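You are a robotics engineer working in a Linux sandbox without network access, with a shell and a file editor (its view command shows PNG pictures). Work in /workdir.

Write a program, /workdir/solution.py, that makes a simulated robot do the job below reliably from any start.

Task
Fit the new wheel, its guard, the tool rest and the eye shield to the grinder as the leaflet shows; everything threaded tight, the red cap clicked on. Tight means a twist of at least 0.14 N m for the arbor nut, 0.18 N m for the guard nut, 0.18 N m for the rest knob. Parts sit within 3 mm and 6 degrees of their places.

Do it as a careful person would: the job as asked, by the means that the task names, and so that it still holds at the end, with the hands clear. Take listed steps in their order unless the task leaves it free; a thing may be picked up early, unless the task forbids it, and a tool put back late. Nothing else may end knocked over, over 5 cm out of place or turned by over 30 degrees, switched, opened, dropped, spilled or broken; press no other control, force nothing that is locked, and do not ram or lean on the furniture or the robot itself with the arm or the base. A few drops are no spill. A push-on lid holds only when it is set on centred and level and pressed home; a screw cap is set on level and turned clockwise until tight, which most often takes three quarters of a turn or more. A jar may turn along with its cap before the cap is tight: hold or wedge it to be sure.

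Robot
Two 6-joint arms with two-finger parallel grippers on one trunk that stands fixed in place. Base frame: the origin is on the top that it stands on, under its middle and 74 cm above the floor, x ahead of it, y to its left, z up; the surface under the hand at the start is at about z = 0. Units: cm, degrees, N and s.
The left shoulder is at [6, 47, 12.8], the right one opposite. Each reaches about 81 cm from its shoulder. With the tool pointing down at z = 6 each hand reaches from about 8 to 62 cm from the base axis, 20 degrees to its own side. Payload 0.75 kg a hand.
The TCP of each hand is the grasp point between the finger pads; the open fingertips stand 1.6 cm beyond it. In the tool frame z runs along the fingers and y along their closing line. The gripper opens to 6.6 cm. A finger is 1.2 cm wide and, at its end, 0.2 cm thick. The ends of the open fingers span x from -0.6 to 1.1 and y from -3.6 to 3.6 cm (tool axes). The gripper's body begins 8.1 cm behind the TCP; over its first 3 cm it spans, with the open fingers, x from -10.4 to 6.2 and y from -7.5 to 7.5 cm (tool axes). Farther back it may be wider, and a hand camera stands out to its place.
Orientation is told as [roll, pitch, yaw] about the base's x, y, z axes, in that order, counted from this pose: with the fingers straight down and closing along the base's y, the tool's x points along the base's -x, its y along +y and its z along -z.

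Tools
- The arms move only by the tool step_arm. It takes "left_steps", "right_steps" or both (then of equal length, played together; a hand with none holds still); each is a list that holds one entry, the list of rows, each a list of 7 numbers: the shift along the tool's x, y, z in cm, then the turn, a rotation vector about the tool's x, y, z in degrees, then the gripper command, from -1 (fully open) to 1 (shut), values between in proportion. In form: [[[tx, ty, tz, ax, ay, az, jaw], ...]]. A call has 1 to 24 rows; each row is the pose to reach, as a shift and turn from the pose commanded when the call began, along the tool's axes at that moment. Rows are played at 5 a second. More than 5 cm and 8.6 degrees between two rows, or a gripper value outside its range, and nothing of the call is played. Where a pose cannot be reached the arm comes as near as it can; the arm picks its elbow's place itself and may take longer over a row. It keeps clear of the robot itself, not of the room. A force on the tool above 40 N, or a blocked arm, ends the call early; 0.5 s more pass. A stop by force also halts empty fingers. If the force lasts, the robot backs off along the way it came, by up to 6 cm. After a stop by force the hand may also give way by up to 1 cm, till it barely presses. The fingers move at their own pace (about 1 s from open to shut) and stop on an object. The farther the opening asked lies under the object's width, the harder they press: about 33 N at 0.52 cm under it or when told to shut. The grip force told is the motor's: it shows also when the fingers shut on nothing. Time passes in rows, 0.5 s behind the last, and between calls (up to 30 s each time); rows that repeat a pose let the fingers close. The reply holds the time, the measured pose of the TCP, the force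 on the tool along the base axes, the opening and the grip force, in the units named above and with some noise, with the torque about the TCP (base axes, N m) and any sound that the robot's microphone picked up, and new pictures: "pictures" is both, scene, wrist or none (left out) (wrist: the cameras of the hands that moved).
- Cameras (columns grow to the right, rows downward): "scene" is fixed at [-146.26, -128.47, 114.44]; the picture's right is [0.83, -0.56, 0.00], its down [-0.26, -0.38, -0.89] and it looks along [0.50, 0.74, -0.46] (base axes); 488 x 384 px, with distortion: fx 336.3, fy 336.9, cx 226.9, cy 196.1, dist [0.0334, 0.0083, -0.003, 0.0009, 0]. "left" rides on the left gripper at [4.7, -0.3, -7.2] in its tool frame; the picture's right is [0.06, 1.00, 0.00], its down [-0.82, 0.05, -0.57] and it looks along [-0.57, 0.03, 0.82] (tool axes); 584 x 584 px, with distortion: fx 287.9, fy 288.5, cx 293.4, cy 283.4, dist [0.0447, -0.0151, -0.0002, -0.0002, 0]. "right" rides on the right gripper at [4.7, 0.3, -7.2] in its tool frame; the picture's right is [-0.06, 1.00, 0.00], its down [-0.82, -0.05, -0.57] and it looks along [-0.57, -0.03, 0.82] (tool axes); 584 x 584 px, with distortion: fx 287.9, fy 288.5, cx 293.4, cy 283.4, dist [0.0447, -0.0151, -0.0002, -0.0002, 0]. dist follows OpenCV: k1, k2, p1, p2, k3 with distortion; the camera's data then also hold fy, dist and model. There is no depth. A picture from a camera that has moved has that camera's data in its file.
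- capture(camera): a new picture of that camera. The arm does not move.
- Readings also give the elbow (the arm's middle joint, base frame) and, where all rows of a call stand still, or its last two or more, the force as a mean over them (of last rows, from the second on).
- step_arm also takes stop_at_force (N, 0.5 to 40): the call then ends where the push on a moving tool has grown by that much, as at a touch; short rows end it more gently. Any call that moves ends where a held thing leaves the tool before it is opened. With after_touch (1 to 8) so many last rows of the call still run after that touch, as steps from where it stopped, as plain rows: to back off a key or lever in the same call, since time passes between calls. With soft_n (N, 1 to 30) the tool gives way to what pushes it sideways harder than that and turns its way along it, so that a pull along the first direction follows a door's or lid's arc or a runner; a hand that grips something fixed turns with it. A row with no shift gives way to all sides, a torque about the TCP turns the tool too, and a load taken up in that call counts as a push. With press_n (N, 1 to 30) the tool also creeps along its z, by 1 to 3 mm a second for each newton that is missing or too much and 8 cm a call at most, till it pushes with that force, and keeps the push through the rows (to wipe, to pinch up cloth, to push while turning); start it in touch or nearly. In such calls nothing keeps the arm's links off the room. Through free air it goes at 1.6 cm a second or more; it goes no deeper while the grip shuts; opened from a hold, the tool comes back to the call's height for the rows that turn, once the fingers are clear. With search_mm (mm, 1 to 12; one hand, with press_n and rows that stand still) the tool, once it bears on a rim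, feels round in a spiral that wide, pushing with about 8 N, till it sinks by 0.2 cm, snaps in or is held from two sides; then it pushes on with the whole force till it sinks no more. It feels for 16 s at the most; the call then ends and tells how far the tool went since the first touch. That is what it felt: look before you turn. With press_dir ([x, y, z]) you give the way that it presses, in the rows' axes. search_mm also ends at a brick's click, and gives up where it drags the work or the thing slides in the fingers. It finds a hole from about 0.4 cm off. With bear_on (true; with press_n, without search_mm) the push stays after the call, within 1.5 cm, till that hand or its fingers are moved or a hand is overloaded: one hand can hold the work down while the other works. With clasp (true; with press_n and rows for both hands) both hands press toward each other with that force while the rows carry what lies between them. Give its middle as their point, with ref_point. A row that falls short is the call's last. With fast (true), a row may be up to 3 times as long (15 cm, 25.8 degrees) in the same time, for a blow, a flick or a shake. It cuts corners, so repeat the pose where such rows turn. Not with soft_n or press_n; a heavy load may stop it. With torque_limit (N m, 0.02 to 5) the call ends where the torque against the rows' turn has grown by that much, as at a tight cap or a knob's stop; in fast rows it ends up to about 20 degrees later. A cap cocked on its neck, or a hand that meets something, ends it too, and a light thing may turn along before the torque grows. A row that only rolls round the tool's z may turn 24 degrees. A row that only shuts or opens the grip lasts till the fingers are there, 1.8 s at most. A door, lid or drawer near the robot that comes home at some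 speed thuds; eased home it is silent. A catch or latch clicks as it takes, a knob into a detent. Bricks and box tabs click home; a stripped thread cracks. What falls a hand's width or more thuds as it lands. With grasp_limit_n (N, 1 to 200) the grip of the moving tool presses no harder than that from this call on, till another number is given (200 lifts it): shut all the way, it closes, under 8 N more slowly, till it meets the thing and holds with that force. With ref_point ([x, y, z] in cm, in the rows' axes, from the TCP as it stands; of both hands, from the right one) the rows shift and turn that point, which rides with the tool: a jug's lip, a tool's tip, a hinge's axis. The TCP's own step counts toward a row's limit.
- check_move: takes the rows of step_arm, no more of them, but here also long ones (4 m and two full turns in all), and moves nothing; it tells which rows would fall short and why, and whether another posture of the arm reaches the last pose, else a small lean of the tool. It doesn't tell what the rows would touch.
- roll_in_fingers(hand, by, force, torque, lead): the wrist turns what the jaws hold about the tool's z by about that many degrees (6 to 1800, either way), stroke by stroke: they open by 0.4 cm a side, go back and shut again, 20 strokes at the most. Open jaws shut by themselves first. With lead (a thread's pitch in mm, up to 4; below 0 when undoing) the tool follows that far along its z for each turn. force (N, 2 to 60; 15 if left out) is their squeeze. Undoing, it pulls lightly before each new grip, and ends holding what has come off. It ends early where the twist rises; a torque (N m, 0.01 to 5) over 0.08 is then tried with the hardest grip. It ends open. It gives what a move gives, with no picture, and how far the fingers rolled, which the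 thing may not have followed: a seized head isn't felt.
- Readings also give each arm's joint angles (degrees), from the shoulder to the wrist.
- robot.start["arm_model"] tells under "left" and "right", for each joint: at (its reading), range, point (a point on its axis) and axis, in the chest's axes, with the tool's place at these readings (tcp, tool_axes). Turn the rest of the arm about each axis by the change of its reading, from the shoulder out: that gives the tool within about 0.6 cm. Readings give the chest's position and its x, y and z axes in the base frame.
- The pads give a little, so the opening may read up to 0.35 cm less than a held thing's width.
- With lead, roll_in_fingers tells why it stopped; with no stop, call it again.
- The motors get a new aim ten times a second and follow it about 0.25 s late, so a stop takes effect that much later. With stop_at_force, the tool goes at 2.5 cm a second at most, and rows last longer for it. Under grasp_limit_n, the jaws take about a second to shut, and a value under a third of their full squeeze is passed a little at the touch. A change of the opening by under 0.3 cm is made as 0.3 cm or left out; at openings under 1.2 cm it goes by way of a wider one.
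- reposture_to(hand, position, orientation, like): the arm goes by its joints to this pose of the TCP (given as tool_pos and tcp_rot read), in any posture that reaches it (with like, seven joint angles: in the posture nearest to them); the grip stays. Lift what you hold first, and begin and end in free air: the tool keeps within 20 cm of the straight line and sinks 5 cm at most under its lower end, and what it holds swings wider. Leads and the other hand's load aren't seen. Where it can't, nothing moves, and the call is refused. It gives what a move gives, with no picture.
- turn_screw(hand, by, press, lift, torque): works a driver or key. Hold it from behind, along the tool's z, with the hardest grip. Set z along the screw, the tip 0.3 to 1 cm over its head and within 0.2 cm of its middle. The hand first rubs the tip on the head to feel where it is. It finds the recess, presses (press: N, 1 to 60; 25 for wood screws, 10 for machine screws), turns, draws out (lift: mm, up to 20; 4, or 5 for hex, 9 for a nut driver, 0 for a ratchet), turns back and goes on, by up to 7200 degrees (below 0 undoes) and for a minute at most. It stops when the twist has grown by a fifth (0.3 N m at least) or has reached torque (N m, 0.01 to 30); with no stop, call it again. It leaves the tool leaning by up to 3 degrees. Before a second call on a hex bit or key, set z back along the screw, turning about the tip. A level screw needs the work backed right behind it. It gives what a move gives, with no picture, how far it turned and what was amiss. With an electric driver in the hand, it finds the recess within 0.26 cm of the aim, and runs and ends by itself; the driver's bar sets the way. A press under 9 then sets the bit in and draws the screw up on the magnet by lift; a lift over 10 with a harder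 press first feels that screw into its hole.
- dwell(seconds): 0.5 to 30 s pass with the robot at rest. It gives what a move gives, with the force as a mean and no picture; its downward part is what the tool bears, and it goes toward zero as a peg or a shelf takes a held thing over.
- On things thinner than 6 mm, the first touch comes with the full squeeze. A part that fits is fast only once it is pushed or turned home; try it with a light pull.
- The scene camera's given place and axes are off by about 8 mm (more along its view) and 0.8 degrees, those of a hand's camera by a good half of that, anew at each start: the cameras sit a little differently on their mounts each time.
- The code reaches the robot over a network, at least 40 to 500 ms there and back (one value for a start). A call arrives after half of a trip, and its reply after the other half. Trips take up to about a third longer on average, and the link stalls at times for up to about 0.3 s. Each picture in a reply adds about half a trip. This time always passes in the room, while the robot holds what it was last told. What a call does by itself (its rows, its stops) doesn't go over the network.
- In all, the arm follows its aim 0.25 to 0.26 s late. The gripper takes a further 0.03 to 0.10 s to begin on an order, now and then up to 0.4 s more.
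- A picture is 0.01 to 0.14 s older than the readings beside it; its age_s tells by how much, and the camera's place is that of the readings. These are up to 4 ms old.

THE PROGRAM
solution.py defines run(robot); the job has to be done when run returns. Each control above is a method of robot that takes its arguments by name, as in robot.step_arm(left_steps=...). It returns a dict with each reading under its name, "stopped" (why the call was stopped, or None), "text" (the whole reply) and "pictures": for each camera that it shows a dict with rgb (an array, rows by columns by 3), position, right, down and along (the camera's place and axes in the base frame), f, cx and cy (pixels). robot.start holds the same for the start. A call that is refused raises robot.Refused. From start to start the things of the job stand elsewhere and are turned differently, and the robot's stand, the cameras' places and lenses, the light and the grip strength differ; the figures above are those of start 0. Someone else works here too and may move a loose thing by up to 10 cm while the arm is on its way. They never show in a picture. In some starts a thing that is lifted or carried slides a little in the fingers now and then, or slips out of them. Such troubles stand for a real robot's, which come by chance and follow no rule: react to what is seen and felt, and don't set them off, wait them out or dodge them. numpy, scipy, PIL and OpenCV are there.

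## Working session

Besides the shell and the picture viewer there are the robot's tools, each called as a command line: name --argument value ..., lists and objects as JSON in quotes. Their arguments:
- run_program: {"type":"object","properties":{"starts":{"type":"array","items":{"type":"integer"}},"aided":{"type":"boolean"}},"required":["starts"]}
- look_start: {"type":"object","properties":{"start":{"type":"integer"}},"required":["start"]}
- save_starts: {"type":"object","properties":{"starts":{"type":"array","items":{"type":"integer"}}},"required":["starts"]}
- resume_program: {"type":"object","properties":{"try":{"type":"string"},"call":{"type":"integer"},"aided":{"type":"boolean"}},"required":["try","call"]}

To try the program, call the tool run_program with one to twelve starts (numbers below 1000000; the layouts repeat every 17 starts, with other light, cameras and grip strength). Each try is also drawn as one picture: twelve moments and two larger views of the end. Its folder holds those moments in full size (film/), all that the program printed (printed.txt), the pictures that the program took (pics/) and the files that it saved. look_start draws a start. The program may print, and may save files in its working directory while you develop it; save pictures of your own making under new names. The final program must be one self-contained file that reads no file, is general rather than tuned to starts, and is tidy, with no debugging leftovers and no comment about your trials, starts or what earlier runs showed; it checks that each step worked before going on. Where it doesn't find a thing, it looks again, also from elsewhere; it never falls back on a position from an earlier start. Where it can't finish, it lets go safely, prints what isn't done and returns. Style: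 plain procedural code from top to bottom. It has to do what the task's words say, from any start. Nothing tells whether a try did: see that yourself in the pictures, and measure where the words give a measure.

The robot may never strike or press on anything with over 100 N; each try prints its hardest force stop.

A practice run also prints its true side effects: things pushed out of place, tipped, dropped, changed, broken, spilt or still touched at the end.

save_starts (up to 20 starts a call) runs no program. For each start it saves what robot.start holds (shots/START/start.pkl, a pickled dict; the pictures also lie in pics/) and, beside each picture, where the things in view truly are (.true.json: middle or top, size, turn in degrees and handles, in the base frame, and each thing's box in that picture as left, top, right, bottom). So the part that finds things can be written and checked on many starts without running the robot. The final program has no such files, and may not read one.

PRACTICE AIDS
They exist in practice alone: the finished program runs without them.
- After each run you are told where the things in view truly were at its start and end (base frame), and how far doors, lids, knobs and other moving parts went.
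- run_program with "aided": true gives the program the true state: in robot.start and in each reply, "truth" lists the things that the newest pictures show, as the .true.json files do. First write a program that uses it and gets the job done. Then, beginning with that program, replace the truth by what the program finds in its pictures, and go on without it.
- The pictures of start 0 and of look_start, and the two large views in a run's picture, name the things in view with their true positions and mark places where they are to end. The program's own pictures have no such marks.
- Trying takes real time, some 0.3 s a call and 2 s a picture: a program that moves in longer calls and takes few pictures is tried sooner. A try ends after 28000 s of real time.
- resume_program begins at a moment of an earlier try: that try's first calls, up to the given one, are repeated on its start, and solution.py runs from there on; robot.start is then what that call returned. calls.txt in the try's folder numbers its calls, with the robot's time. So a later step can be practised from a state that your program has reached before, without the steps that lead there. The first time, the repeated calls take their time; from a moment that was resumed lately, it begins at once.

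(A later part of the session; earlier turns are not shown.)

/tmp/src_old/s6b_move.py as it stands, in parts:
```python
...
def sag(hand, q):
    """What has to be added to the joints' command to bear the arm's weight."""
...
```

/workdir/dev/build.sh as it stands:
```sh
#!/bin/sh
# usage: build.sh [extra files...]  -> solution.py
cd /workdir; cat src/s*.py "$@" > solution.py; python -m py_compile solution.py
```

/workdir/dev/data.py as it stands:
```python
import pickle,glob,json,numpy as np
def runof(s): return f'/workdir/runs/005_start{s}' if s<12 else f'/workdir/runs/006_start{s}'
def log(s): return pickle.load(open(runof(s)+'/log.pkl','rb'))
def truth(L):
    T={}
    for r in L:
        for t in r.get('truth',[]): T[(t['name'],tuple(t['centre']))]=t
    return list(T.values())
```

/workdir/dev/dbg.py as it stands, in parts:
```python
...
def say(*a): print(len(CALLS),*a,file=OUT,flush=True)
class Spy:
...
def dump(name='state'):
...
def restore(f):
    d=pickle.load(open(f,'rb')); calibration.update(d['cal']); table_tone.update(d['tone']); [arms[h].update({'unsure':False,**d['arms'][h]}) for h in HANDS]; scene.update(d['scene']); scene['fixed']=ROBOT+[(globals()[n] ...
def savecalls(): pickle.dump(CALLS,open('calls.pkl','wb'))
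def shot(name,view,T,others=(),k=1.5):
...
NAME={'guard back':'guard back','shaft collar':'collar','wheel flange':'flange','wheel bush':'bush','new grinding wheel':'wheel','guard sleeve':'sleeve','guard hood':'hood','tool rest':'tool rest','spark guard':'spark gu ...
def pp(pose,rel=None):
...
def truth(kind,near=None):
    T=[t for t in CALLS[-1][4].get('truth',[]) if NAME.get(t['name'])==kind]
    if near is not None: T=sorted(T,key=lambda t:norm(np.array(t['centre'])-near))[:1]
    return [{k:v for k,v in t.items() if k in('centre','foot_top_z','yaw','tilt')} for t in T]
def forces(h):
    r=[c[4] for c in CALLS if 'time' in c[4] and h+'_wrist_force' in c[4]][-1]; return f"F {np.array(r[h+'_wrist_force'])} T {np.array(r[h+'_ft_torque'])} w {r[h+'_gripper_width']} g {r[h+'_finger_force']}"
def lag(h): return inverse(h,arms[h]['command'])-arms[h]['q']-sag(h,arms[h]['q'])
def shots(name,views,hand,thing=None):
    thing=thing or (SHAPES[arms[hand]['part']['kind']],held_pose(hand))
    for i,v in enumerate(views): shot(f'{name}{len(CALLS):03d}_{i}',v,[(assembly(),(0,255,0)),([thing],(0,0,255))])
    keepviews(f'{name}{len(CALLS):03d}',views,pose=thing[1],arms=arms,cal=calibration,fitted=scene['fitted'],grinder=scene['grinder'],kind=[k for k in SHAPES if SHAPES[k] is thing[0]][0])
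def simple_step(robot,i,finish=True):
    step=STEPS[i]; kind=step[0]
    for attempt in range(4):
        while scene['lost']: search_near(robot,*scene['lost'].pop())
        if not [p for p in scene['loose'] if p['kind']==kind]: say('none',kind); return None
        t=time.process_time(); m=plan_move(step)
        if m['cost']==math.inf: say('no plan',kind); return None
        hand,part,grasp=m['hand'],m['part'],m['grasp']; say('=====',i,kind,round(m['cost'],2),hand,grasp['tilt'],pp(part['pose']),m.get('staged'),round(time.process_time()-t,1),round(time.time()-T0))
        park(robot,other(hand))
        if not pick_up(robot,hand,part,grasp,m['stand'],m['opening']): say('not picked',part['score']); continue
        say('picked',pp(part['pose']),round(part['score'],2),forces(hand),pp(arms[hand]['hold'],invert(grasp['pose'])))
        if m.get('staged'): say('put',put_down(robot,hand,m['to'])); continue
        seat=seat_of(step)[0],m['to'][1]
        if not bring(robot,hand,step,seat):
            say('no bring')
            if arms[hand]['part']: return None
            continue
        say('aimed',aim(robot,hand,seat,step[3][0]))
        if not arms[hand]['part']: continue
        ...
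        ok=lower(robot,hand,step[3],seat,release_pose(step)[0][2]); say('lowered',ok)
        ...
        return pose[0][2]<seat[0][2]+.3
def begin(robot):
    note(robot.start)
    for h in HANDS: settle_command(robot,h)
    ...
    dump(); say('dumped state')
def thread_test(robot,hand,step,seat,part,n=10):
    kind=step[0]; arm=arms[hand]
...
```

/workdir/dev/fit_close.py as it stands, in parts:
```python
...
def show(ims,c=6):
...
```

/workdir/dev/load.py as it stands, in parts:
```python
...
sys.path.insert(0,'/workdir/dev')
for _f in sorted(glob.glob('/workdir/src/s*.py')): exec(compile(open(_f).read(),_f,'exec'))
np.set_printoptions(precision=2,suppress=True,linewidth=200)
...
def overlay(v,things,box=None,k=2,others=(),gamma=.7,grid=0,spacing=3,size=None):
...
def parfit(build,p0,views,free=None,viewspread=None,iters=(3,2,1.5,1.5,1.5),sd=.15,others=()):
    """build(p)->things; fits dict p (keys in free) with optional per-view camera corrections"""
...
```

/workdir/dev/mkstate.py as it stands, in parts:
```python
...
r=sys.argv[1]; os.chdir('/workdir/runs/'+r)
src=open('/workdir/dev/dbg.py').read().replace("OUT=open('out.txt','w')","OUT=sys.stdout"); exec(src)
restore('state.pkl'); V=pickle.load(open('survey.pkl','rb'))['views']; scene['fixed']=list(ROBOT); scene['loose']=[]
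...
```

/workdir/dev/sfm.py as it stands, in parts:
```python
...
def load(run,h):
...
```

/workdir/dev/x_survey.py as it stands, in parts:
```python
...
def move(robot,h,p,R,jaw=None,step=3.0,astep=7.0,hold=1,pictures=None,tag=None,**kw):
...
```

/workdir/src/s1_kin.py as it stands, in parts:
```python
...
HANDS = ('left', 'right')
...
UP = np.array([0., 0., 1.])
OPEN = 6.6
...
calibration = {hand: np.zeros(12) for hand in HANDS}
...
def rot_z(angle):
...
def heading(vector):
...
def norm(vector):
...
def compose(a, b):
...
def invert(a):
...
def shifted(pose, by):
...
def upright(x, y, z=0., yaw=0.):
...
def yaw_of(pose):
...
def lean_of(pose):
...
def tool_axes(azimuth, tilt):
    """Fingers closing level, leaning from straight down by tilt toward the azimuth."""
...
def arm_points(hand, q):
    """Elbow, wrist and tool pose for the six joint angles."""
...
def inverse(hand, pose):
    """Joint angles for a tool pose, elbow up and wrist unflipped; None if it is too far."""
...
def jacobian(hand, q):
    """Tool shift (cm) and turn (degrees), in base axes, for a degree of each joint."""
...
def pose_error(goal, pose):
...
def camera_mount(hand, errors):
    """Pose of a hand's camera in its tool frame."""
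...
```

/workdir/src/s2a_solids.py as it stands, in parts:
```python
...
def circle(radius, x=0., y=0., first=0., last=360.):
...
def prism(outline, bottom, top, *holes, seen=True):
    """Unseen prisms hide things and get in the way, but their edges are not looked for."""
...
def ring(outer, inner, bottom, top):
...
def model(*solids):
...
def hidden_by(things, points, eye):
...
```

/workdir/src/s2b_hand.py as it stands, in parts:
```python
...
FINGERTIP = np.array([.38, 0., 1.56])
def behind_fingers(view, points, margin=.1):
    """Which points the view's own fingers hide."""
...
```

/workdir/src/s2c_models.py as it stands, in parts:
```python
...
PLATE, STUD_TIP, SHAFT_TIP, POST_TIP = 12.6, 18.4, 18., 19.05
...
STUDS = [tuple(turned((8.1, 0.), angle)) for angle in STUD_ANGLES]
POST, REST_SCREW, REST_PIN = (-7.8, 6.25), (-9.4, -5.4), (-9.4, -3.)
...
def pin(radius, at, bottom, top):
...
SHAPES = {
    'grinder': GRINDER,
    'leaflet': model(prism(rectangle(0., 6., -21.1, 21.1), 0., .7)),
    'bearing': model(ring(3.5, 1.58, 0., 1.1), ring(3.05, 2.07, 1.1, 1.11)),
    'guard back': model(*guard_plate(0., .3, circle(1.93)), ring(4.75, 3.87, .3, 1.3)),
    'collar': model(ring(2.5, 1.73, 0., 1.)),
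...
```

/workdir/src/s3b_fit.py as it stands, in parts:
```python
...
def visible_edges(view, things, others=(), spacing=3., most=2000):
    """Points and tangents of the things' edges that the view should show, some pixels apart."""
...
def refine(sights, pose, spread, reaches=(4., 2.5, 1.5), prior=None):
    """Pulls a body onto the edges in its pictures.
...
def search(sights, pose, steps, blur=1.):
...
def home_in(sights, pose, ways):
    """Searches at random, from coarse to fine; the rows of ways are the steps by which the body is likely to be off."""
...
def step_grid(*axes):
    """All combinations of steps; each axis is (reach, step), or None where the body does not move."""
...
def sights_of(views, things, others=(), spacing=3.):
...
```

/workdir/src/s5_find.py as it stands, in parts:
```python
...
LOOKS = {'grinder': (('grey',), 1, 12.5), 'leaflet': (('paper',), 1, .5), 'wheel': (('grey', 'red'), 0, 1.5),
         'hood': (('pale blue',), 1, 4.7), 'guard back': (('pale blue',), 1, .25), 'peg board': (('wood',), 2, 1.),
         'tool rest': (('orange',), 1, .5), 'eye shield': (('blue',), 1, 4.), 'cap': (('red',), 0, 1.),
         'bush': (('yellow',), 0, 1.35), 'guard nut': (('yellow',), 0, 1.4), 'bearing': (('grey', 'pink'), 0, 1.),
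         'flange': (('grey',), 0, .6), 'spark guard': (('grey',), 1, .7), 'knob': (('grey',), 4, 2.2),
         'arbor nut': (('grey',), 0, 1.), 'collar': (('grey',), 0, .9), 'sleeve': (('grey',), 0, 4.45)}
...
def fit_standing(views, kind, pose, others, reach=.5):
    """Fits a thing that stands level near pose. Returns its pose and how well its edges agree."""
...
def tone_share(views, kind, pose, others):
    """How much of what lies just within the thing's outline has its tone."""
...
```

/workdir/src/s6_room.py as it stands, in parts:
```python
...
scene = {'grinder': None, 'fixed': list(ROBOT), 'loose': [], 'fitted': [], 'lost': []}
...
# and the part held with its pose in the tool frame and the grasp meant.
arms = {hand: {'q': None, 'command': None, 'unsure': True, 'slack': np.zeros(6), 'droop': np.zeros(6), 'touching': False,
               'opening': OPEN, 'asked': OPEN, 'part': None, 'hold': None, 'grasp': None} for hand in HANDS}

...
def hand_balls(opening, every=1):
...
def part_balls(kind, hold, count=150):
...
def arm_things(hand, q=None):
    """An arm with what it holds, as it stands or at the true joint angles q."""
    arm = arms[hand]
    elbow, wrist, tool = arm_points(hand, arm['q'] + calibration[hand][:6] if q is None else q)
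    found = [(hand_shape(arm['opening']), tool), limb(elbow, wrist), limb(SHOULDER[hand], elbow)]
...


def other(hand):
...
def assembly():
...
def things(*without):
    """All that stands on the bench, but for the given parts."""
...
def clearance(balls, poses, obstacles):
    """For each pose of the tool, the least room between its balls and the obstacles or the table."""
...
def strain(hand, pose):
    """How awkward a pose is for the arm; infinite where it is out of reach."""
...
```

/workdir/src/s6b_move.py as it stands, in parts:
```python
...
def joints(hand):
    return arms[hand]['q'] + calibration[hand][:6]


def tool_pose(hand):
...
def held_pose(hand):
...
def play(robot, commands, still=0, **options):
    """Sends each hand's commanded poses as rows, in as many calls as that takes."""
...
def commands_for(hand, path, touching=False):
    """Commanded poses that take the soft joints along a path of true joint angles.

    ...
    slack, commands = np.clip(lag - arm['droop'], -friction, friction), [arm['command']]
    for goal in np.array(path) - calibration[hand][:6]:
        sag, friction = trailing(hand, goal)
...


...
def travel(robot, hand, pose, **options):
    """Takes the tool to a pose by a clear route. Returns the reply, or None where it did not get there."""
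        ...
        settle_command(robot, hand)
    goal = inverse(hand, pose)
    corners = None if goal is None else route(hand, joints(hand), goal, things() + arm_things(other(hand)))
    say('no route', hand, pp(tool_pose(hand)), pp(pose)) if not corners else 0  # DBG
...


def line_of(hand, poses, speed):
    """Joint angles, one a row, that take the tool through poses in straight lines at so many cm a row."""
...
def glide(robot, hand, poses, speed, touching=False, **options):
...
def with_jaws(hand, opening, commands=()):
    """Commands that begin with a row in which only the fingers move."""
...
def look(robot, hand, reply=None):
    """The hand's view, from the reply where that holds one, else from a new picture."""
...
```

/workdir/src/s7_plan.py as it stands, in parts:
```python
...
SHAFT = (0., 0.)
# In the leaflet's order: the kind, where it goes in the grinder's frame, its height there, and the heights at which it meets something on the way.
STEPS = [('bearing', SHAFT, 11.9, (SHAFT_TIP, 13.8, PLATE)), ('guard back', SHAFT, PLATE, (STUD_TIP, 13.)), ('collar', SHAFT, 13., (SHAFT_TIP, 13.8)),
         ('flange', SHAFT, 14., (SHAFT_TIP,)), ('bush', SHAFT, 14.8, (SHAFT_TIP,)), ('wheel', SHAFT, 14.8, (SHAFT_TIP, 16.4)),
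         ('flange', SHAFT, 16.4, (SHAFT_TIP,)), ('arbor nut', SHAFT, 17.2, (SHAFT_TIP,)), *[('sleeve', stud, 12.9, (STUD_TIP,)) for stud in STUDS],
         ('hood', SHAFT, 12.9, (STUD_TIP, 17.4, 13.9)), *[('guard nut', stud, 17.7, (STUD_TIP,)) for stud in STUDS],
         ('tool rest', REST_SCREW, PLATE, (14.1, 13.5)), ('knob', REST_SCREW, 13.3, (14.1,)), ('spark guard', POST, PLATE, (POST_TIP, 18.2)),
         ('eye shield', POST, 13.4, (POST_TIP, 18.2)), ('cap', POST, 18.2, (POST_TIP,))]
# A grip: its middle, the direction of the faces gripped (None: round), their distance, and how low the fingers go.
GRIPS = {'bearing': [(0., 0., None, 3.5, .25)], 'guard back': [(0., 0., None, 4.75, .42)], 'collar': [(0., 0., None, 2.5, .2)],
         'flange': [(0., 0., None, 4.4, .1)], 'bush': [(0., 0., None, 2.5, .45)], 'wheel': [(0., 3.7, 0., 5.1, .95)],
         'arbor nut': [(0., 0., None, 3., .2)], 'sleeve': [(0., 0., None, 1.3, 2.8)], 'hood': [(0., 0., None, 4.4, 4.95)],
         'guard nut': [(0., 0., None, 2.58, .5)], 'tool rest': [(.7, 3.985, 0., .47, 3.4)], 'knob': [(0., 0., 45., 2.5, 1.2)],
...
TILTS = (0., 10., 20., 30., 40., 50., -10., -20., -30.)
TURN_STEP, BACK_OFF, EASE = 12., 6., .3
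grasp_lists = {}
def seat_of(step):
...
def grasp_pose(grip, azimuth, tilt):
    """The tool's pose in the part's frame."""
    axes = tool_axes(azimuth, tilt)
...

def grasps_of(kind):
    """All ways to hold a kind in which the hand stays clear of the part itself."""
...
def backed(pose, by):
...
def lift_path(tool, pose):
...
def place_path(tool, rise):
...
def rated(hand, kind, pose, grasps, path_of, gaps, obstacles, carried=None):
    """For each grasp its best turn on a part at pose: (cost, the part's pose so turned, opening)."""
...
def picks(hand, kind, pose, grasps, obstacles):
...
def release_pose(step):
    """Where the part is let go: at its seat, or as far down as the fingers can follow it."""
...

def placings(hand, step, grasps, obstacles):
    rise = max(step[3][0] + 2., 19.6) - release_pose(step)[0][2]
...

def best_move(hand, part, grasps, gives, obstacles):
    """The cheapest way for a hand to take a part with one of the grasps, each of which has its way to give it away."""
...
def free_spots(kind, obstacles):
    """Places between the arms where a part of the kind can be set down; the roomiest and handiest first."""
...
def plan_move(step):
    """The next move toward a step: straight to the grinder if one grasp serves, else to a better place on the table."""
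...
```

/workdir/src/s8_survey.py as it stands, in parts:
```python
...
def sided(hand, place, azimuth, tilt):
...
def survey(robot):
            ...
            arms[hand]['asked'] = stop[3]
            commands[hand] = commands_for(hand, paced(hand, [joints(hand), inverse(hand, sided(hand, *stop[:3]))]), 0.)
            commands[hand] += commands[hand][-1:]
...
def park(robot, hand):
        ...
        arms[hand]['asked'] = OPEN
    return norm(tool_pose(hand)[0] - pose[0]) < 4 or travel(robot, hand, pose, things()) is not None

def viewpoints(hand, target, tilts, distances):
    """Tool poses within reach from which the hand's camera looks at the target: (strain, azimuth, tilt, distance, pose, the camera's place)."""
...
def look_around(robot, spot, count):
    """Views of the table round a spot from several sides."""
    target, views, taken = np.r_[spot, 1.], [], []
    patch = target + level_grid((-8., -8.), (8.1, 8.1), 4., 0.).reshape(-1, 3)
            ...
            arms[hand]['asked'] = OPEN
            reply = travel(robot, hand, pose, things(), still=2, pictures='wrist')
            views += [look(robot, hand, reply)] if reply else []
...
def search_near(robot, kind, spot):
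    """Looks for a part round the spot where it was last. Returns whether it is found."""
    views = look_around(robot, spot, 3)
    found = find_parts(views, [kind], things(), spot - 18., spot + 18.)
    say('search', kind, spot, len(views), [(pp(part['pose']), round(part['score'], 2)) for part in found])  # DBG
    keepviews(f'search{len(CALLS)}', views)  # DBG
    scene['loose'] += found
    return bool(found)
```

```bash
cd /workdir && python - <<'E'
def sub(p,a,b,n=1):
    s=open(p).read(); assert a in s,(p,a); open(p,'w').write(s.replace(a,b))
def between(p,a,b,new):
    s=open(p).read(); i=s.index(a); j=s.index(b,i) if b else len(s); open(p,'w').write(s[:i]+new+s[j:])
p='src/s6_room.py'
sub(p,"'touching': False,\n","'touching': False,\n               'trim': np.zeros(6), 'watching': False,")
sub(p,"'watching': False,               'opening'","'watching': False, 'opening'")
sub(p,"arm_points(hand, arm['q'] + calibration[hand][:6] if q is None else q)","arm_points(hand, joints(hand) if q is None else q)")
p='src/s6b_move.py'
sub(p,"    return arms[hand]['q'] + calibration[hand][:6]\n","    return arms[hand]['q'] + calibration[hand][:6] + arms[hand]['trim']\n")
sub(p,"np.array(path) - calibration[hand][:6]:","np.array(path) - calibration[hand][:6] - arm['trim']:")
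sub(p,"    goal = inverse(hand, pose)\n    corners","    goal, arms[hand]['watching'] = inverse(hand, pose), False\n    corners")
p='src/s7_plan.py'
between(p,"STEPS = [(","# A grip:",'''STEPS = [('bearing', SHAFT, 11.9, (SHAFT_TIP, 13.8)), ('guard back', SHAFT, PLATE, (STUD_TIP,)), ('collar', SHAFT, 13., (SHAFT_TIP, 13.8)),
         ('flange', SHAFT, 14., (SHAFT_TIP,)), ('bush', SHAFT, 14.8, (SHAFT_TIP,)), ('wheel', SHAFT, 14.8, (SHAFT_TIP, 16.4)),
         ('flange', SHAFT, 16.4, (SHAFT_TIP,)), ('arbor nut', SHAFT, 17.2, (SHAFT_TIP,)), *[('sleeve', stud, 12.9, (STUD_TIP,)) for stud in STUDS],
         ('hood', SHAFT, 12.9, (STUD_TIP, 13.9)), *[('guard nut', stud, 17.7, (STUD_TIP,)) for stud in STUDS],
         ('tool rest', REST_SCREW, PLATE, (14.1, 13.5)), ('knob', REST_SCREW, 13.3, (14.1,)), ('spark guard', POST, PLATE, (POST_TIP, 18.2)),
         ('eye shield', POST, 13.4, (POST_TIP, 18.2)), ('cap', POST, 18.2, (POST_TIP,))]
# Parts that go over more than one pin, with their holes; threaded parts, with their pitch and the twist asked for (N m).
HOLES = {'guard back': STUDS, 'hood': STUDS, 'tool rest': [(0., 0.), (0., 2.4)]}
THREADS = {'arbor nut': (.18, .14), 'guard nut': (.1, .18), 'knob': (.1, .18)}
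''')
sub(p,"'arbor nut': [(0., 0., None, 3., .2)]","'arbor nut': [(0., 0., None, 3., .3)]")
sub(p,"'bearing': [(0., 0., None, 3.5, .25)]","'bearing': [(0., 0., None, 3.5, .3)]")
sub(p,"'flange': [(0., 0., None, 4.4, .1)]","'flange': [(0., 0., None, 4.4, .05)]")
sub(p,"TURN_STEP, BACK_OFF, EASE = 12., 6., .3","TURN_STEP, BACK_OFF, EASE, THREAD_GAP = 12., 6., .25, .45")
between(p,'''    """The tool's pose in the part's frame."""''',"def grasps_of",'''    """The tool's pose in the part's frame. Leaning fingers grip nearer to their lower corner."""
    axes, toward_corner = tool_axes(azimuth, tilt), .28 * np.clip(tilt / 25, -1, 1)
    height = grip[4] + (.52 - abs(toward_corner)) * abs(math.sin(math.radians(tilt)))
    return np.array([grip[0], grip[1], height]) - axes @ (FINGERTIP + (toward_corner, 0., 0.)), axes


''')
between(p,"def placings(","def best_move",'''def about(centre, tool, angle, drop=0.):
    """The tool's pose turned about an upright pin, and lowered."""
    return centre + rot_z(angle) @ (tool[0] - centre) - drop * UP, rot_z(angle) @ tool[1]


def swing(hand, centre, tool, opening, obstacles):
    """The angles, anticlockwise and clockwise, up to which the tool can be turned about a pin."""
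    angles = np.arange(-168., 169., 6.)
    tools = [about(centre, tool, angle) for angle in angles]
    free = (np.array([strain(hand, pose) for pose in tools]) < 3.5) & (clearance(hand_balls(opening), tools, obstacles) > -.05)
    ends = [6. * np.argmin(np.r_[side, False]) for side in (free[angles > 0], free[angles < 0][::-1])]
    return min(ends[0], max(84., 168. - ends[1])), -min(ends[1], max(84., 168. - ends[0]))


def placings(hand, step, grasps, obstacles):
    kind, rise = step[0], max(step[3][0] + 2., 19.6) - release_pose(step)[0][2]
    gap = THREAD_GAP if kind in THREADS else EASE
    found = rated(hand, kind, release_pose(step), grasps, lambda tool: place_path(tool, rise), (gap,), obstacles)
    for index, (cost, stand, opening) in enumerate(found):
        if kind in THREADS and cost < math.inf:
            first, last = swing(hand, stand[0], compose(stand, grasps[index]['pose']), opening, obstacles)
            found[index] = cost + 250 / (first - last + 5) - 1.4, stand, opening
    return found


''')
p='src/s8_survey.py'
sub(p,"sided(hand, *stop[:3]))]), 0.)","sided(hand, *stop[:3]))]))")
sub(p,"travel(robot, hand, pose, things()) is not None","travel(robot, hand, pose) is not None")
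sub(p,"travel(robot, hand, pose, things(), still=2","travel(robot, hand, pose, still=2")
sub(p,"target, views, taken = np.r_[spot, 1.]","target, views, taken = np.r_[spot[:2], 1.]")
sub(p,"spot - 18., spot + 18.)","spot[:2] - 18., spot[:2] + 18.)")
open('src/s9_handle.py','w').write('''

# ----------------------------------------------------------------------------- picking up and putting down

def close_up(robot, hand, reply, part, pose, reach):
    """Fits the part in the hand's picture. Returns its pose and how well edges and colour agree."""
    view, others = look(robot, hand, reply), things(part)
    pose, agreement = fit_standing([view], part['kind'], pose, others, reach)
    share = tone_share([view], part['kind'], pose, others)
    say('  close', round(agreement, 2), round(share, 2), pp(pose), truth(part['kind'], pose[0]))  # DBG
    shots('pick', [view], None, (SHAPES[part['kind']], pose))  # DBG
    return pose, agreement * min(1., .5 + share / .3)


def grip(robot, hand, part, grasp, pose):
    """Brings the open fingers the last way round the part and shuts them. Returns whether they hold it."""
    arm, tool = arms[hand], compose(pose, grasp['pose'])
    glide(robot, hand, [backed(tool, .7)], .4)
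    for _ in range(3):
        glide(robot, hand, [tool], .2, True)
        miss = tool_pose(hand)[0] - tool[0]
        say('  near', miss, forces(hand))  # DBG
        if norm(miss[:2]) < .25 and miss[2] < .12:
            break
    play(robot, with_jaws(hand, 0.))
    hold = compose(invert(tool_pose(hand)), pose)
    if abs(arm['opening'] + .15 - grasp['width']) < .55:
        arm.update(part=part, grasp=grasp, hold=shifted(hold, (0., (invert(grasp['pose'])[0] - hold[0])[1], 0.)))
    return arm['part'] is not None


def pick_up(robot, move):
    """Looks at the part twice on the way to it, grips it and lifts it. Returns whether it is held."""
    hand, part, grasp, arm = move['hand'], move['part'], move['grasp'], arms[move['hand']]
    arm.update(asked=OPEN, trim=np.zeros(6))
    reply = travel(robot, hand, backed(compose(move['stand'], grasp['pose']), BACK_OFF), still=2, pictures='wrist')
    if not reply:
        return False
    start = tool_pose(hand)
    pose, score = close_up(robot, hand, reply, part, move['stand'], 1.2)
    there = score > (.2 if part.get('checked') else .36)
    if there:
        arm['asked'] = move['opening']
        reply = glide(robot, hand, [backed(compose(pose, grasp['pose']), 2.2)], .9, still=1, pictures='wrist')
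        pose, second = close_up(robot, hand, reply, part, pose, .4)
        there = second > (.4 if part.get('checked') else .65) * score
    scene['loose'] = [loose for loose in scene['loose'] if loose is not part]
    if there and grip(robot, hand, part, grasp, pose):
        glide(robot, hand, lift_path(tool_pose(hand), pose), .7)
    else:
        scene['lost'].append((part['kind'], pose[0]))
        play(robot, with_jaws(hand, move['opening'], commands_for(hand, line_of(hand, [start], 1.))))
    return arm['part'] is not None


def tool_for(hand, pose):
    return compose(pose, invert(arms[hand]['hold']))


def at_height(pose, height):
    return np.r_[pose[0][:2], height], pose[1]


def height_of(hand):
    return held_pose(hand)[0][2]


def let_go(robot, hand, gap=EASE, **options):
    """Opens the fingers a little and draws the hand back."""
    arm, lifted = arms[hand], shifted(tool_pose(hand), .7 * UP)
    arm['part'] = None
    away = commands_for(hand, line_of(hand, [lifted, backed(lifted, BACK_OFF - 1.)], .7), True)
    return play(robot, with_jaws(hand, min(OPEN, arm['grasp']['width'] + 2 * gap), away), **options)


def put_down(robot, hand, pose, grasp_at):
    """Sets the held part down on the table, with the tool at a pose in the part's frame. Returns whether it stands there."""
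    arm, tool = arms[hand], compose(pose, grasp_at)
    balls = np.vstack([part_balls(arm['part']['kind'], arm['hold']), hand_balls(arm['opening'])])
    tool = shifted(tool, (pose[0][2] - (tool[0] + balls[:, :3] @ tool[1].T)[:, 2].min()) * UP)
    if not travel(robot, hand, shifted(tool, 3. * UP)):
        return False
    glide(robot, hand, [shifted(tool, .8 * UP)], .5)
    for _ in range(3):
        if arm['part'] and tool_pose(hand)[0][2] > tool[0][2] + .05 and arm['force'][2] < 9.:
            glide(robot, hand, [shifted(tool, -.15 * UP)], .2, True)
    if not arm['part']:
        return False
    scene['loose'].append({'kind': arm['part']['kind'], 'pose': (np.r_[held_pose(hand)[0][:2], pose[0][2]], pose[1])})
    let_go(robot, hand)
    return True


def set_aside(robot, hand):
    """Puts the held part on some free place of the table, level if the hand can do that. Returns whether it stands there."""
    arm, kind = arms[hand], arms[hand]['part']['kind']
    park(robot, other(hand))
    for grasp in (dict(arm['grasp'], pose=invert(arm['hold'])), arm['grasp']):
        for spot in free_spots(kind, things()):
            for yaw in np.arange(0., 360., 30.) if 0 < LOOKS[kind][1] < 4 else (0.,):
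                cost, stand, _ = picks(hand, kind, upright(*spot, yaw), [grasp], things())[0]
                if cost < 3. and arm['part'] and put_down(robot, hand, stand, grasp['pose']):
                    return True
    return False


# ----------------------------------------------------------------------------- watching the work

SEEN = .36


def watch_pose(hand, target, worker_poses, part_thing):
    """Where the free hand sees best what the other one does at the target."""
    worker = other(hand)
    bodies = [arm_things(worker, inverse(worker, pose)) for pose in worker_poses]
    shape, (origin, axes) = part_thing
    rim = origin + shape['edges'][::len(shape['edges']) // 40, :3] @ axes.T
    points = np.vstack([rim[~hidden_by([part_thing], rim + (0, 0, .03), rim.mean(0) + 30 * UP)][:30], np.linspace(target - .6 * UP, target + UP, 12)])
    first_sight = (target - compose(worker_poses[0], camera_mount(worker, calibration[worker]))[0])[:2]
    options = [(cost / 3 + (distance / 18) ** 2 + 1.5 * math.cos(math.radians(azimuth - heading(first_sight))) ** 2 + abs(tilt - 30) / 30, pose, eye)
               for cost, azimuth, tilt, distance, pose, eye in viewpoints(hand, target, (18., 30., 42.), (15., 18., 22., 27., 34.))]
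    best = math.inf, None
    for cost, pose, eye in sorted(options, key=lambda option: option[0]):
        if cost < best[0]:
            hidden = behind_fingers({'tool': pose, 'pose': (eye, None), 'opening': OPEN}, points)
            cost += 3 * (hidden | hidden_by(bodies[0][:1] + assembly(), points + .04 * UP, eye)).mean()
            if cost < best[0] and clearance(hand_balls(OPEN, 3), [pose], things() + sum(bodies, []))[0] > 1.7:
                best = cost, pose
    return best[1]


def anchor(view, others):
    """Sets the view's pose right against the grinder and what is fitted to it."""
    top = shifted(scene['grinder'], 15. * UP)
    pose = search(sights_of([view], assembly(), others, 6.), top, step_grid((.3, .1), (.3, .1), (.3, .1)))
    view['pose'] = compose(compose(top, invert(pose)), view['pose'])
    pose, agreement, _ = refine(sights_of([view], assembly(), others), top, [.15, .15, .15, .25, .25, .25], (2.5, 1.5))
    view['pose'] = compose(compose(top, invert(pose)), view['pose'])
    view['tool'] = compose(view['pose'], invert(camera_mount(view['hand'], calibration[view['hand']])))
    return agreement


def work_views(robot, hand, reply, kind, pose):
    """The working hand's view and, if it watches, the other's; both set right against the grinder."""
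    views = [look(robot, hand, reply)] + ([look(robot, other(hand))] if arms[other(hand)]['watching'] else [])
    for view in views:
        anchor(view, [(SHAPES[kind], pose)] + arm_things(other(view['hand']))[:1])
    return views


def fit_at_grinder(views, kind, pose, guesses):
    """Fits a part at the grinder; each guess tells by which steps it may be off, the likeliest first.

    Returns its pose and how well its edges agree.
    """
    shape, bodies, found = SHAPES[kind], [arm_things(other(view['hand']))[:1] for view in views], []

    def sights(at):
        return [(view, *visible_edges(view, [(shape, at)], assembly() + body, 1.5, int(140 + 30 * shape['high'][0]))) for view, body in zip(views, bodies)]

    for rank, ways in enumerate(guesses):
        fit = home_in(sights(pose), pose, ways)
        for reaches in ((3., 2.), (2., 1.5)):
            fit, agreement, _ = refine(sights(fit), fit, ways, reaches, pose)
        found.append((agreement - .02 * rank, agreement, fit))
    say('   fits', [round(entry[1], 2) for entry in found])  # DBG
    return max(found, key=lambda entry: entry[0])[:0:-1]


def slide_ways(hand, size):
    """The steps by which the held part is likely to be off: a little every way, more where it can slide between the fingers."""
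    (origin, _), (position, axes), turns = held_pose(hand), tool_pose(hand), LOOKS[arms[hand]['part']['kind']][1] > 0
    pivot = np.r_[np.radians(np.cross(axes[:, 1], origin - position - axes @ FINGERTIP)), axes[:, 1]]
    slides = [np.r_[.2 * axes[:, 0], 0, 0, 0], np.r_[.15 * axes[:, 2], 0, 0, 0], 3. * pivot, np.r_[0, 0, 0, 2. * turns * UP]]
    return np.vstack([size * np.array(slides), np.diag([.1, .1, .1, .4, .4, 0.])[:5]])


def trim_arm(hand, view):
    """Takes up the arm's remaining error as a view that was set right against the grinder tells it."""
    arms[hand]['trim'][:3] += np.linalg.solve(jacobian(hand, joints(hand))[:3, :3], view['tool'][0] - tool_pose(hand)[0])


def measure_held(robot, hand, reply=None):
    """Corrects the part's hold by what the hands see. Returns how well its edges agree, and by how much the hold was off."""
    kind = arms[hand]['part']['kind']
    views = work_views(robot, hand, reply, kind, held_pose(hand))
    trim_arm(hand, views[0])
    pose, agreement = fit_at_grinder(views, kind, held_pose(hand), [slide_ways(hand, size) for size in (.15, 1., 2., 4.)])
    change = pose_error(pose, held_pose(hand))
    arms[hand]['hold'] = compose(invert(tool_pose(hand)), pose)
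    say('measured', round(agreement, 2), change, pp(pose), truth(kind, pose[0]))  # DBG
    shots('aim', views, hand)  # DBG
    return agreement, norm(change[:3]) + norm(change[3:]) / 12


def inspect(robot, hand, kind, pose, reply=None):
    """Looks for a part near a pose at the grinder. Returns its pose and how well its edges agree."""
    views, turns = work_views(robot, hand, reply, kind, pose), LOOKS[kind][1] > 0
    pose, agreement = fit_at_grinder(views, kind, pose, [size * np.diag([.03, .03, .15, .7, .7, 1. * turns]) for size in (1., 3., 7.)])
    shots('seen', views, None, (SHAPES[kind], pose))  # DBG
    return pose, agreement


# ----------------------------------------------------------------------------- setting a part on its pin

def bring(robot, hand, step, seat):
    """Carries the held part over its pin and sets the other hand to watch. Returns whether it is there."""
    kind, entry, watcher = step[0], step[3][0], other(hand)
    hover = at_height(seat, max(entry + 2.7, 19.8))
    if not travel(robot, hand, tool_for(hand, hover)) or not arms[hand]['part']:
        return False
    poses = [tool_for(hand, at_height(seat, height)) for height in (entry + .5, hover[0][2], seat[0][2])]
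    watch = watch_pose(watcher, at_height(seat, entry)[0], poses + [backed(poses[-1], BACK_OFF)], (SHAPES[kind], at_height(seat, entry + .5)))
    arms[watcher]['watching'] = watch is not None and travel(robot, watcher, watch) is not None
    return arms[hand]['part'] is not None


def badly_held(hand, step, seat):
    """Whether the part has slid so far in the fingers that it had better be gripped anew."""
    off = compose(arms[hand]['grasp']['pose'], arms[hand]['hold'])
    tools = [tool_for(hand, at_height(seat, height)) for height in (step[3][0] + 1.5, seat[0][2])]
    return lean_of(off) > 16. or norm(off[0]) > 1.3 or max(strain(hand, tool) for tool in tools) == math.inf


def aim(robot, hand, step, seat):
    """Holds the part over its pin till both cameras agree with where it is thought to be. Returns whether they do."""
    for _ in range(4):
        reply = glide(robot, hand, [tool_for(hand, at_height(seat, step[3][0] + 1.4))], .4, still=1, pictures='wrist')
        if not arms[hand]['part']:
            return False
        agreement, change = measure_held(robot, hand, reply)
        say('aim', pp(held_pose(hand), seat), forces(hand))  # DBG
        if badly_held(hand, step, seat):
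            return False
        if change < .45 and agreement > SEEN:
            return True
    return False


def sink(robot, hand, seat, height, speed, radius, **options):
    """Lowers the held part to a height while the wrist stirs it a little, so that its holes find their pins."""
    start = height_of(hand)
    count, path = int(np.clip((start - height) / speed + 1, 3, 22)), []
    for row in range(1, count + 1):
        q = inverse(hand, tool_for(hand, at_height(seat, start + (height - start) * row / count)))
        if q is not None:
            size, weight = radius * min(1., row / 5, count - row), np.array([50., 50., 7., 1.5, 1.5, 5.])
            stir = size * np.array([math.cos(.9 * row), math.sin(.9 * row), 0., 0., 0., 4. * math.sin(1.45 * row)])
            system = np.vstack([jacobian(hand, q) * weight[:, None], np.diag([8., 60., 20., 1., 1., 1.])])
            path.append(q + np.linalg.lstsq(system, np.r_[stir * weight, np.zeros(6)], rcond=None)[0])
    reply = play(robot, {hand: commands_for(hand, path or [joints(hand)], True)}, **options)
    say('  sink', round(height, 2), pp(held_pose(hand), seat), forces(hand))  # DBG
    return reply


def lowest_release(hand, step, seat):
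    """How far down the fingers can follow the part and still open."""
    heights = seat[0][2] + np.arange(0., 1.25, .1)
    room = clearance(hand_balls(arms[hand]['grasp']['width'] + 2 * EASE), [tool_for(hand, at_height(seat, height)) for height in heights], things())
    return heights[np.argmax(room > min(-.06, room.max() - .05))]


def highest_hole(kind, pose):
    return max((pose[0] + pose[1] @ (*hole, 0.))[2] for hole in HOLES.get(kind, [(0., 0.)]))


def lower(robot, hand, step, seat, radius):
    """Takes the part down its pin, checking at each narrow place that it has passed. Returns whether it has."""
    arm, kind, floor = arms[hand], step[0], lowest_release(hand, step, seat)
    say('  floor', floor - seat[0][2])  # DBG
    for gate in step[3]:
        if arm['part'] and height_of(hand) > gate + .7:
            sink(robot, hand, seat, gate + .45, .3, 0.)
        if arm['part']:
            reply = sink(robot, hand, seat, max(gate - .6, floor - .15), .05, radius, still=1, pictures='wrist')
        if arm['part'] and (gate == step[3][0] or LOOKS[kind][1] or height_of(hand) > gate - .4):
            measure_held(robot, hand, reply)
        if not arm['part'] or highest_hole(kind, held_pose(hand)) > max(gate - .22, min(floor + .15, gate - .1)):
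            return False
    for _ in range(5):
        height = height_of(hand)
        if arm['part'] and height > floor + .08 and arm['force'][2] < 11.:
            sink(robot, hand, seat, max(height - 2.2, floor + .3) if height > floor + .7 else floor - .1, .22, .04)
    return arm['part'] is not None


def arc(hand, centre, tool, angle, drop):
    """Joint angles, one a row, that turn the tool about an upright pin and lower it meanwhile."""
    shares = np.linspace(0., 1., math.ceil(abs(angle) / 7.4 + .01) + 1)[1:]
    path = [inverse(hand, about(centre, tool, share * angle, share * drop)) for share in shares]
    return [q for q in path if q is not None] or [joints(hand)]


''')
s=open('dev/dbg.py').read()
s=s[:s.index('def simple_step')]+s[s.index('def begin'):s.index('def thread_test')]
s=s.replace("def lag(h): return inverse(h,arms[h]['command'])-arms[h]['q']-sag(h,arms[h]['q'])\n","")
s=s.replace("[arms[h].update({'unsure':False,**d['arms'][h]}) for h in HANDS]","[arms[h].update(d['arms'][h]) for h in HANDS]")
s=s.replace("    for i,v in enumerate(views): shot(f'{name}{len(CALLS):03d}_{i}',v,[(assembly(),(0,255,0)),([thing],(0,0,255))])\n","")
s=s.replace("return [{k:v for k,v in t.items() if k in('centre','foot_top_z','yaw','tilt')} for t in T]","return 'true '+' '.join(f\"{t['centre'][:2]} z{t['foot_top_z'][0]} y{t['yaw']:.0f} t{t['tilt']}\" for t in T)")
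s=s.replace("""return f"{pose[0]} lean {pose[1][:2,2]*57.3} yaw {yaw_of(pose):.1f}\"""","""return f"{pose[0]} l{lean_of(pose):.1f} y{yaw_of(pose):.0f}\"""")
s+='''START=int(os.getcwd().split('start')[-1]) if 'start' in os.getcwd() else -1
'''
open('dev/dbg.py','w').write(s)
E
cat runs/015_start1/printed.txt | tail -5; grep -n "cwd\|getcwd" -r dev/*.py | head -3
```

```text
dev/dbg.py:50:START=int(os.getcwd().split('start')[-1]) if 'start' in os.getcwd() else -1
```

```bash
cd /workdir && cat > src/t1_job.py <<'E'
def screw_down(robot, hand, step, seat):
    """Sets the held nut on its thread and turns it down, stroke by stroke, till it is tight. Returns whether it is."""
    arm, kind, level = arms[hand], step[0], step[3][0]
    (pitch, twist), opening = THREADS[kind], arm['grasp']['width'] + 2 * THREAD_GAP + .5 * (kind == 'knob')
    park(robot, other(hand))
    first, last = swing(hand, seat[0], tool_for(hand, seat), opening, things())
    say('swing', first, last)  # DBG
    tool = tool_for(hand, at_height(seat, height_of(hand)))
    play(robot, {hand: commands_for(hand, arc(hand, seat[0], tool, first, height_of(hand) - level - .6))})
    seat = seat[0], rot_z(first) @ seat[1]
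    sink(robot, hand, seat, level - .3, .08, .08)
    limit = twist + .12
    for stroke in range(40):
        if not arm['part']:
            return False
        drop = pitch * (first - last) / 360
        turn = arc(hand, seat[0], tool_for(hand, at_height(seat, level - .2 * (stroke < 2))), last - first, drop)
        reply = play(robot, with_jaws(hand, 0., commands_for(hand, turn, True)), torque_limit=limit)
        say(' turned', stroke, round(level, 2), pp(held_pose(hand), seat), forces(hand), truth(kind, seat[0]))  # DBG
        if reply['stopped'] and 'torque' in reply['stopped'] and stroke > 1:
            dump(f'tight{len(CALLS)}')
            if not ESCALATE or limit > .9:
                return True
            limit += .2
        level = max(seat[0][2], level - drop)
        tool = compose(at_height(seat, level), arm['grasp']['pose'])
        back = heading(tool[1][:, 1]) - heading(tool_pose(hand)[1][:, 1])
        back = (back + 30.) % 360. - 30.
        reply = play(robot, with_jaws(hand, opening, commands_for(hand, arc(hand, seat[0], about(seat[0], tool, -back), back, 0.))),
                     **({'still': 1, 'pictures': 'wrist'} if stroke % 4 == 1 else {}))
        say(' back', round(back), tool_pose(hand)[0] - tool[0], truth(kind, seat[0]))  # DBG
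        if stroke % 4 == 1:
            pose, agreement = inspect(robot, hand, kind, at_height(seat, level), reply)
            say(' nut', round(agreement, 2), pp(pose, seat), pose[0][2])  # DBG
            if agreement > SEEN:
                level = np.clip(pose[0][2], seat[0][2], step[3][0])
        hold = compose(invert(tool_pose(hand)), at_height(seat, level))
        arm['hold'] = shifted(hold, (0., (invert(arm['grasp']['pose'])[0] - hold[0])[1], 0.))
    return False


def press_home(robot, hand, step, seat):
    """Pushes the held cap onto the post till it clicks. Returns whether it has."""
    sink(robot, hand, seat, step[3][0] + .45, .3, 0.)
    for depth, radius in ((.45, .1), (.9, .05), (1.3, 0.), (1.7, 0.)):
        if arms[hand]['part']:
            reply = sink(robot, hand, seat, step[3][0] - depth, .06, radius)
            say('  cap', truth('cap'))  # DBG
            if 'click' in reply['text']:
                return True
    return arms[hand]['part'] is not None


# ----------------------------------------------------------------------------- the job

def is_seated(kind, pose, seat):
    off = pose_error(pose, seat)
    return norm(off[:2]) < .3 and highest_hole(kind, pose) < seat[0][2] + .25 and norm(off[3:5]) < 4.5


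def fit_held(robot, hand, step, seat):
    """Sets the held part on its pin, lets go and looks at it. Returns whether it sits in its place."""
    arm, kind, part = arms[hand], step[0], arms[hand]['part']
    for attempt in range(6):
        if not arm['part'] or not aim(robot, hand, step, seat):
            return False
        if kind in THREADS or kind == 'cap':
            down = (screw_down if kind in THREADS else press_home)(robot, hand, step, seat)
        else:
            down = lower(robot, hand, step, seat, .11 + .025 * attempt)
        say('down', down)  # DBG
        if arm['part'] and not down:
            continue
        slipped, grasp = arm['part'] is None, arm['grasp']
        turn = held_pose(hand)[1]
        reply = let_go(robot, hand, THREAD_GAP if kind in THREADS else EASE, still=2, pictures='wrist')
        pose, agreement = inspect(robot, hand, kind, (seat[0], rot_z(heading(turn[:, 0]))) if kind in THREADS else seat, reply)
        say('seen', round(agreement, 2), pp(pose, seat), truth(kind, seat[0]))  # DBG
        if slipped:
            scene['lost'].pop()
        if agreement > SEEN and is_seated(kind, pose, seat):
            scene['fitted'].append({'kind': kind, 'pose': (seat[0], pose[1]) if kind == 'knob' else seat})
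            return True
        if agreement < SEEN or norm((pose[0] - seat[0])[:2]) > .6:
            scene['lost'].append((kind, seat[0]))
            return False
        if kind in THREADS:
            return False
        glide(robot, hand, [backed(compose(pose, grasp['pose']), 2.2)], .7)
        grip(robot, hand, part, grasp, pose)
    return False


def do_step(robot, step):
    """Fetches a part and fits it, finding it again if it has moved or slipped. Returns whether it is fitted."""
    kind = step[0]
    for _ in range(7):
        while scene['lost']:
            search_near(robot, *scene['lost'].pop())
        if all(part['kind'] != kind for part in scene['loose']):
            return False
        move = plan_move(step)
        if move['cost'] == math.inf:
            say('no plan')  # DBG
            return False
        hand = move['hand']
        say('=====', kind, round(move['cost'], 2), hand, move['grasp']['tilt'], pp(move['stand']), move.get('staged', ''), round(time.time() - T0), round(time.process_time()))  # DBG
        park(robot, other(hand))
        if not pick_up(robot, move):
            continue
        say('picked', forces(hand), pp(arms[hand]['hold'], invert(move['grasp']['pose'])))  # DBG
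        seat = seat_of(step)[0], move['to'][1]
        if move.get('staged'):
            put_down(robot, hand, move['to'], invert(arms[hand]['hold']))
        elif bring(robot, hand, step, seat) and fit_held(robot, hand, step, seat):
            return True
        if arms[hand]['part'] and not set_aside(robot, hand) and arms[hand]['part']:
            return False
    return False
E
sed -i 's#cat src/s\*.py#cat src/[st]*.py#' dev/build.sh; sed -i "s#glob.glob('/workdir/src/s\*.py')#glob.glob('/workdir/src/[st]*.py')#" dev/load.py
sed -i "s/    scene\['loose'\] += found/    scene['loose'] += [dict(part, checked=True) for part in found]/" src/s8_survey.py
python - <<'E'
s=open('/workdir/dev/dbg.py').read()
s=s[:s.index('START=')]+'''def layout(robot):
    T=pickle.load(open('/workdir/dev/truth.pkl','rb')); S=robot.start['truth']
    return max(range(17),key=lambda s:sum(any(t['name']==u['name'] and norm(np.array(t['centre'])-u['centre'])<1.5 for u in T[s]) for t in S))
ESCALATE=False
def steps(robot,L):
    for i in L:
        ok=do_step(robot,STEPS[i]); say('STEP',i,STEPS[i][0],ok); dump(f'after{i}'); savecalls()
        if not ok and (arms['left']['part'] or arms['right']['part'] or i<15): return
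'''
open('/workdir/dev/dbg.py','w').write(s)
E
cat > dev/e5.py <<'E'
def run(robot):
    global ESCALATE
    robot=Spy(robot); s=layout(robot); say('layout',s,os.getcwd())
    try:
        begin(robot)
        ESCALATE=s in (1,3)
        steps(robot,{0:[15,16,17,18,19],1:[15,16,17,18,19],6:[17,18,19,15,16],3:[1,8,9,10,11,12],5:[1,8,9,10,11,12]}[s])
    finally: savecalls()
E
dev/build.sh dev/dbg.py dev/e5.py
cat > /tmp/p1.py <<'E'
exec(open('/workdir/dev/load.py').read())
C=pickle.load(open('runs/015_start1/calls.pkl','rb'))
for f in sorted(glob.glob('runs/015_start1/aim???.pkl')):
    d=pickle.load(open(f,'rb')); calibration.update(d['cal']); [arms[h].update(d['arms'][h]) for h in HANDS]; scene['fitted']=d['fitted']; scene['grinder']=d['grinder']
    hand=d['views'][0]['hand']; t=time.time(); n=int(f[-7:-4])
    pose,a=fit_at_grinder(d['views'],d['kind'],held_pose(hand),[slide_ways(hand,s) for s in (.15,1.,2,4.)])
    T=min([t for t in C[n-1][4]['truth'] if NAME.get(t['name'])==d['kind']],key=lambda t:norm(t['centre']-pose[0])); m=SHAPES[d['kind']]
    print(n,d['kind'],pose[0]+pose[1]@(m['low']+m['high'])/2-T['centre'],d['pose'][0]+d['pose'][1]@(m['low']+m['high'])/2-T['centre'],round(lean_of(pose),1),T['tilt'],round(a,2),round(time.time()-t,1))
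E
python /tmp/p1.py | paste - - | cut -c1-150
```

```text
   fits [0.75, 0.76, 0.76, 0.76]	27 bearing [ 0.05 -0.26  0.12] [ 0.07 -0.26  0.12] 2.6 2 0.75 0.3
   fits [0.75, 0.75, 0.75, 0.75]	29 bearing [ 0.04 -0.24  0.16] [ 0.06 -0.24  0.14] 0.8 1 0.75 0.3
   fits [0.63, 0.63, 0.63, 0.63]	72 guard back [-0.04 -0.18  0.18] [-0.04 -0.2   0.18] 1.2 1 0.63 0.9
   fits [0.64, 0.64, 0.64, 0.64]	74 guard back [-0.06 -0.2   0.09] [-0.06 -0.2   0.09] 1.2 1 0.64 0.8
   fits [0.76, 0.76, 0.76, 0.76]	100 collar [ 0.01 -0.29  0.12] [ 0.03 -0.32  0.07] 1.7 0 0.76 0.2
   fits [0.76, 0.76, 0.75, 0.75]	102 collar [-0.03 -0.23  0.05] [-0.01 -0.27 -0.02] 0.9 2 0.76 0.2
   fits [0.68, 0.69, 0.7, 0.7]	128 flange [-0.09 -0.25  0.25] [-0.06 -0.27  0.13] 0.3 0 0.68 0.4
   fits [0.67, 0.67, 0.66, 0.66]	130 flange [-0.11 -0.15  0.25] [-0.07 -0.16  0.05] 2.1 2 0.67 0.4
   fits [0.67, 0.67, 0.66, 0.66]	153 bush [ 0.1 -0.2 -0.1] [ 0.14 -0.21 -0.38] 2.0 0 0.67 0.3
   fits [0.65, 0.65, 0.66, 0.64]	155 bush [-0.   -0.21 -0.03] [ 0.05 -0.21 -0.33] 1.1 3 0.65 0.2
   fits [0.64, 0.66, 0.66, 0.66]	157 bush [ 0.1  -0.19 -0.05] [ 0.15 -0.19 -0.35] 0.7 3 0.64 0.2
   fits [0.68, 0.68, 0.68, 0.68]	209 wheel [-0.1  -0.3   0.12] [-0.1  -0.29  0.12] 0.6 1 0.68 0.7
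   fits [0.67, 0.67, 0.68, 0.67]	211 wheel [-0.11 -0.26  0.14] [-0.1  -0.25  0.13] 0.3 0 0.67 0.7
   fits [0.34, 0.38, 0.52, 0.52]	237 flange [-0.02 -0.24  0.39] [-0.12 -0.25  0.15] 26.0 28 0.52 0.3
   fits [0.58, 0.58, 0.58, 0.58]	239 flange [-0.04 -0.22  0.37] [-0.11 -0.21  0.17] 18.4 20 0.58 0.2
   fits [0.59, 0.62, 0.62, 0.62]	241 flange [-0.03 -0.26  0.25] [-0.34 -0.19  0.28] 4.2 3 0.62 0.2
   fits [0.6, 0.61, 0.62, 0.61]	243 flange [-0.33 -0.08  0.23] [-0.39 -0.07  0.23] 1.3 2 0.6 0.2
   fits [0.64, 0.67, 0.66, 0.66]	245 flange [-0.07 -0.23  0.22] [-0.33 -0.16  0.2 ] 1.6 2 0.67 0.3
   fits [0.67, 0.67, 0.68, 0.67]	274 arbor nut [-0.02 -0.26  0.1 ] [ 0.09 -0.26 -0.09] 1.3 0 0.67 0.3
   fits [0.65, 0.66, 0.66, 0.66]	276 arbor nut [-0.07 -0.22  0.16] [ 0.03 -0.23 -0.03] 0.9 1 0.65 0.2Traceback (most recent call last):
  File "/tmp/p1.py", line 4, in <module>
    d=pickle.load(open(f,'rb')); calibration.update(d['cal']); [arms[h].update(d['arms'][h]) for h in HANDS]; scene['fitted']=d['fitted']; scene['grinder']=d['grinder']
                                                                                                                              ~^^^^^^^^^^
KeyError: 'fitted'
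```

```bash
cd /workdir && cat > /tmp/f2.py <<'E'
exec(open('/workdir/dev/fit_close.py').read())
I=[]
for n,z in (('seen141',14.),('seen260',16.4)):
    d=pickle.load(open(f'runs/015_start1/{n}.pkl','rb')); scene['fitted']=d['fitted']; scene['grinder']=d['grinder']; g=d['grinder'][0]
    b=lambda p:[(model(ring(p['o'],1.36,p['b'],p['h']),ring(1.5,1.36,p['h'],p['t']),prism(circle(1.1),p['h'],p['t'],circle(.72),seen=False)),upright(p['x'],p['y'],z))]
    p=parfit(b,dict(o=4.4,b=0.,h=.62,t=.8,x=d['pose'][0][0],y=d['pose'][0][1]),d['views'],others=assembly())
    I+=[cv2.resize(overlay(v,b(p),size=420,others=assembly()),(420,420))[::-1,::-1] for v in d['views']]
show(I,4)
E
rm -f /tmp/m.png; python /tmp/f2.py; python - <<'E'
import pickle
for n in('after3','after6'):
    d=pickle.load(open(f'/workdir/runs/015_start1/{n}.pkl','rb')); print(d['scene']['grinder'][0])
E
```

```text
agree 0.598 o=4.33 b=0.09 h=0.75 t=0.80 x=40.25 y=-22.14
agree 0.58 o=4.38 b=-0.00 h=0.66 t=0.81 x=40.28 y=-22.19
[ 4.02310557e+01 -2.21963137e+01 -1.82340619e-05]
[ 4.02310557e+01 -2.21963137e+01 -1.82340619e-05]
```

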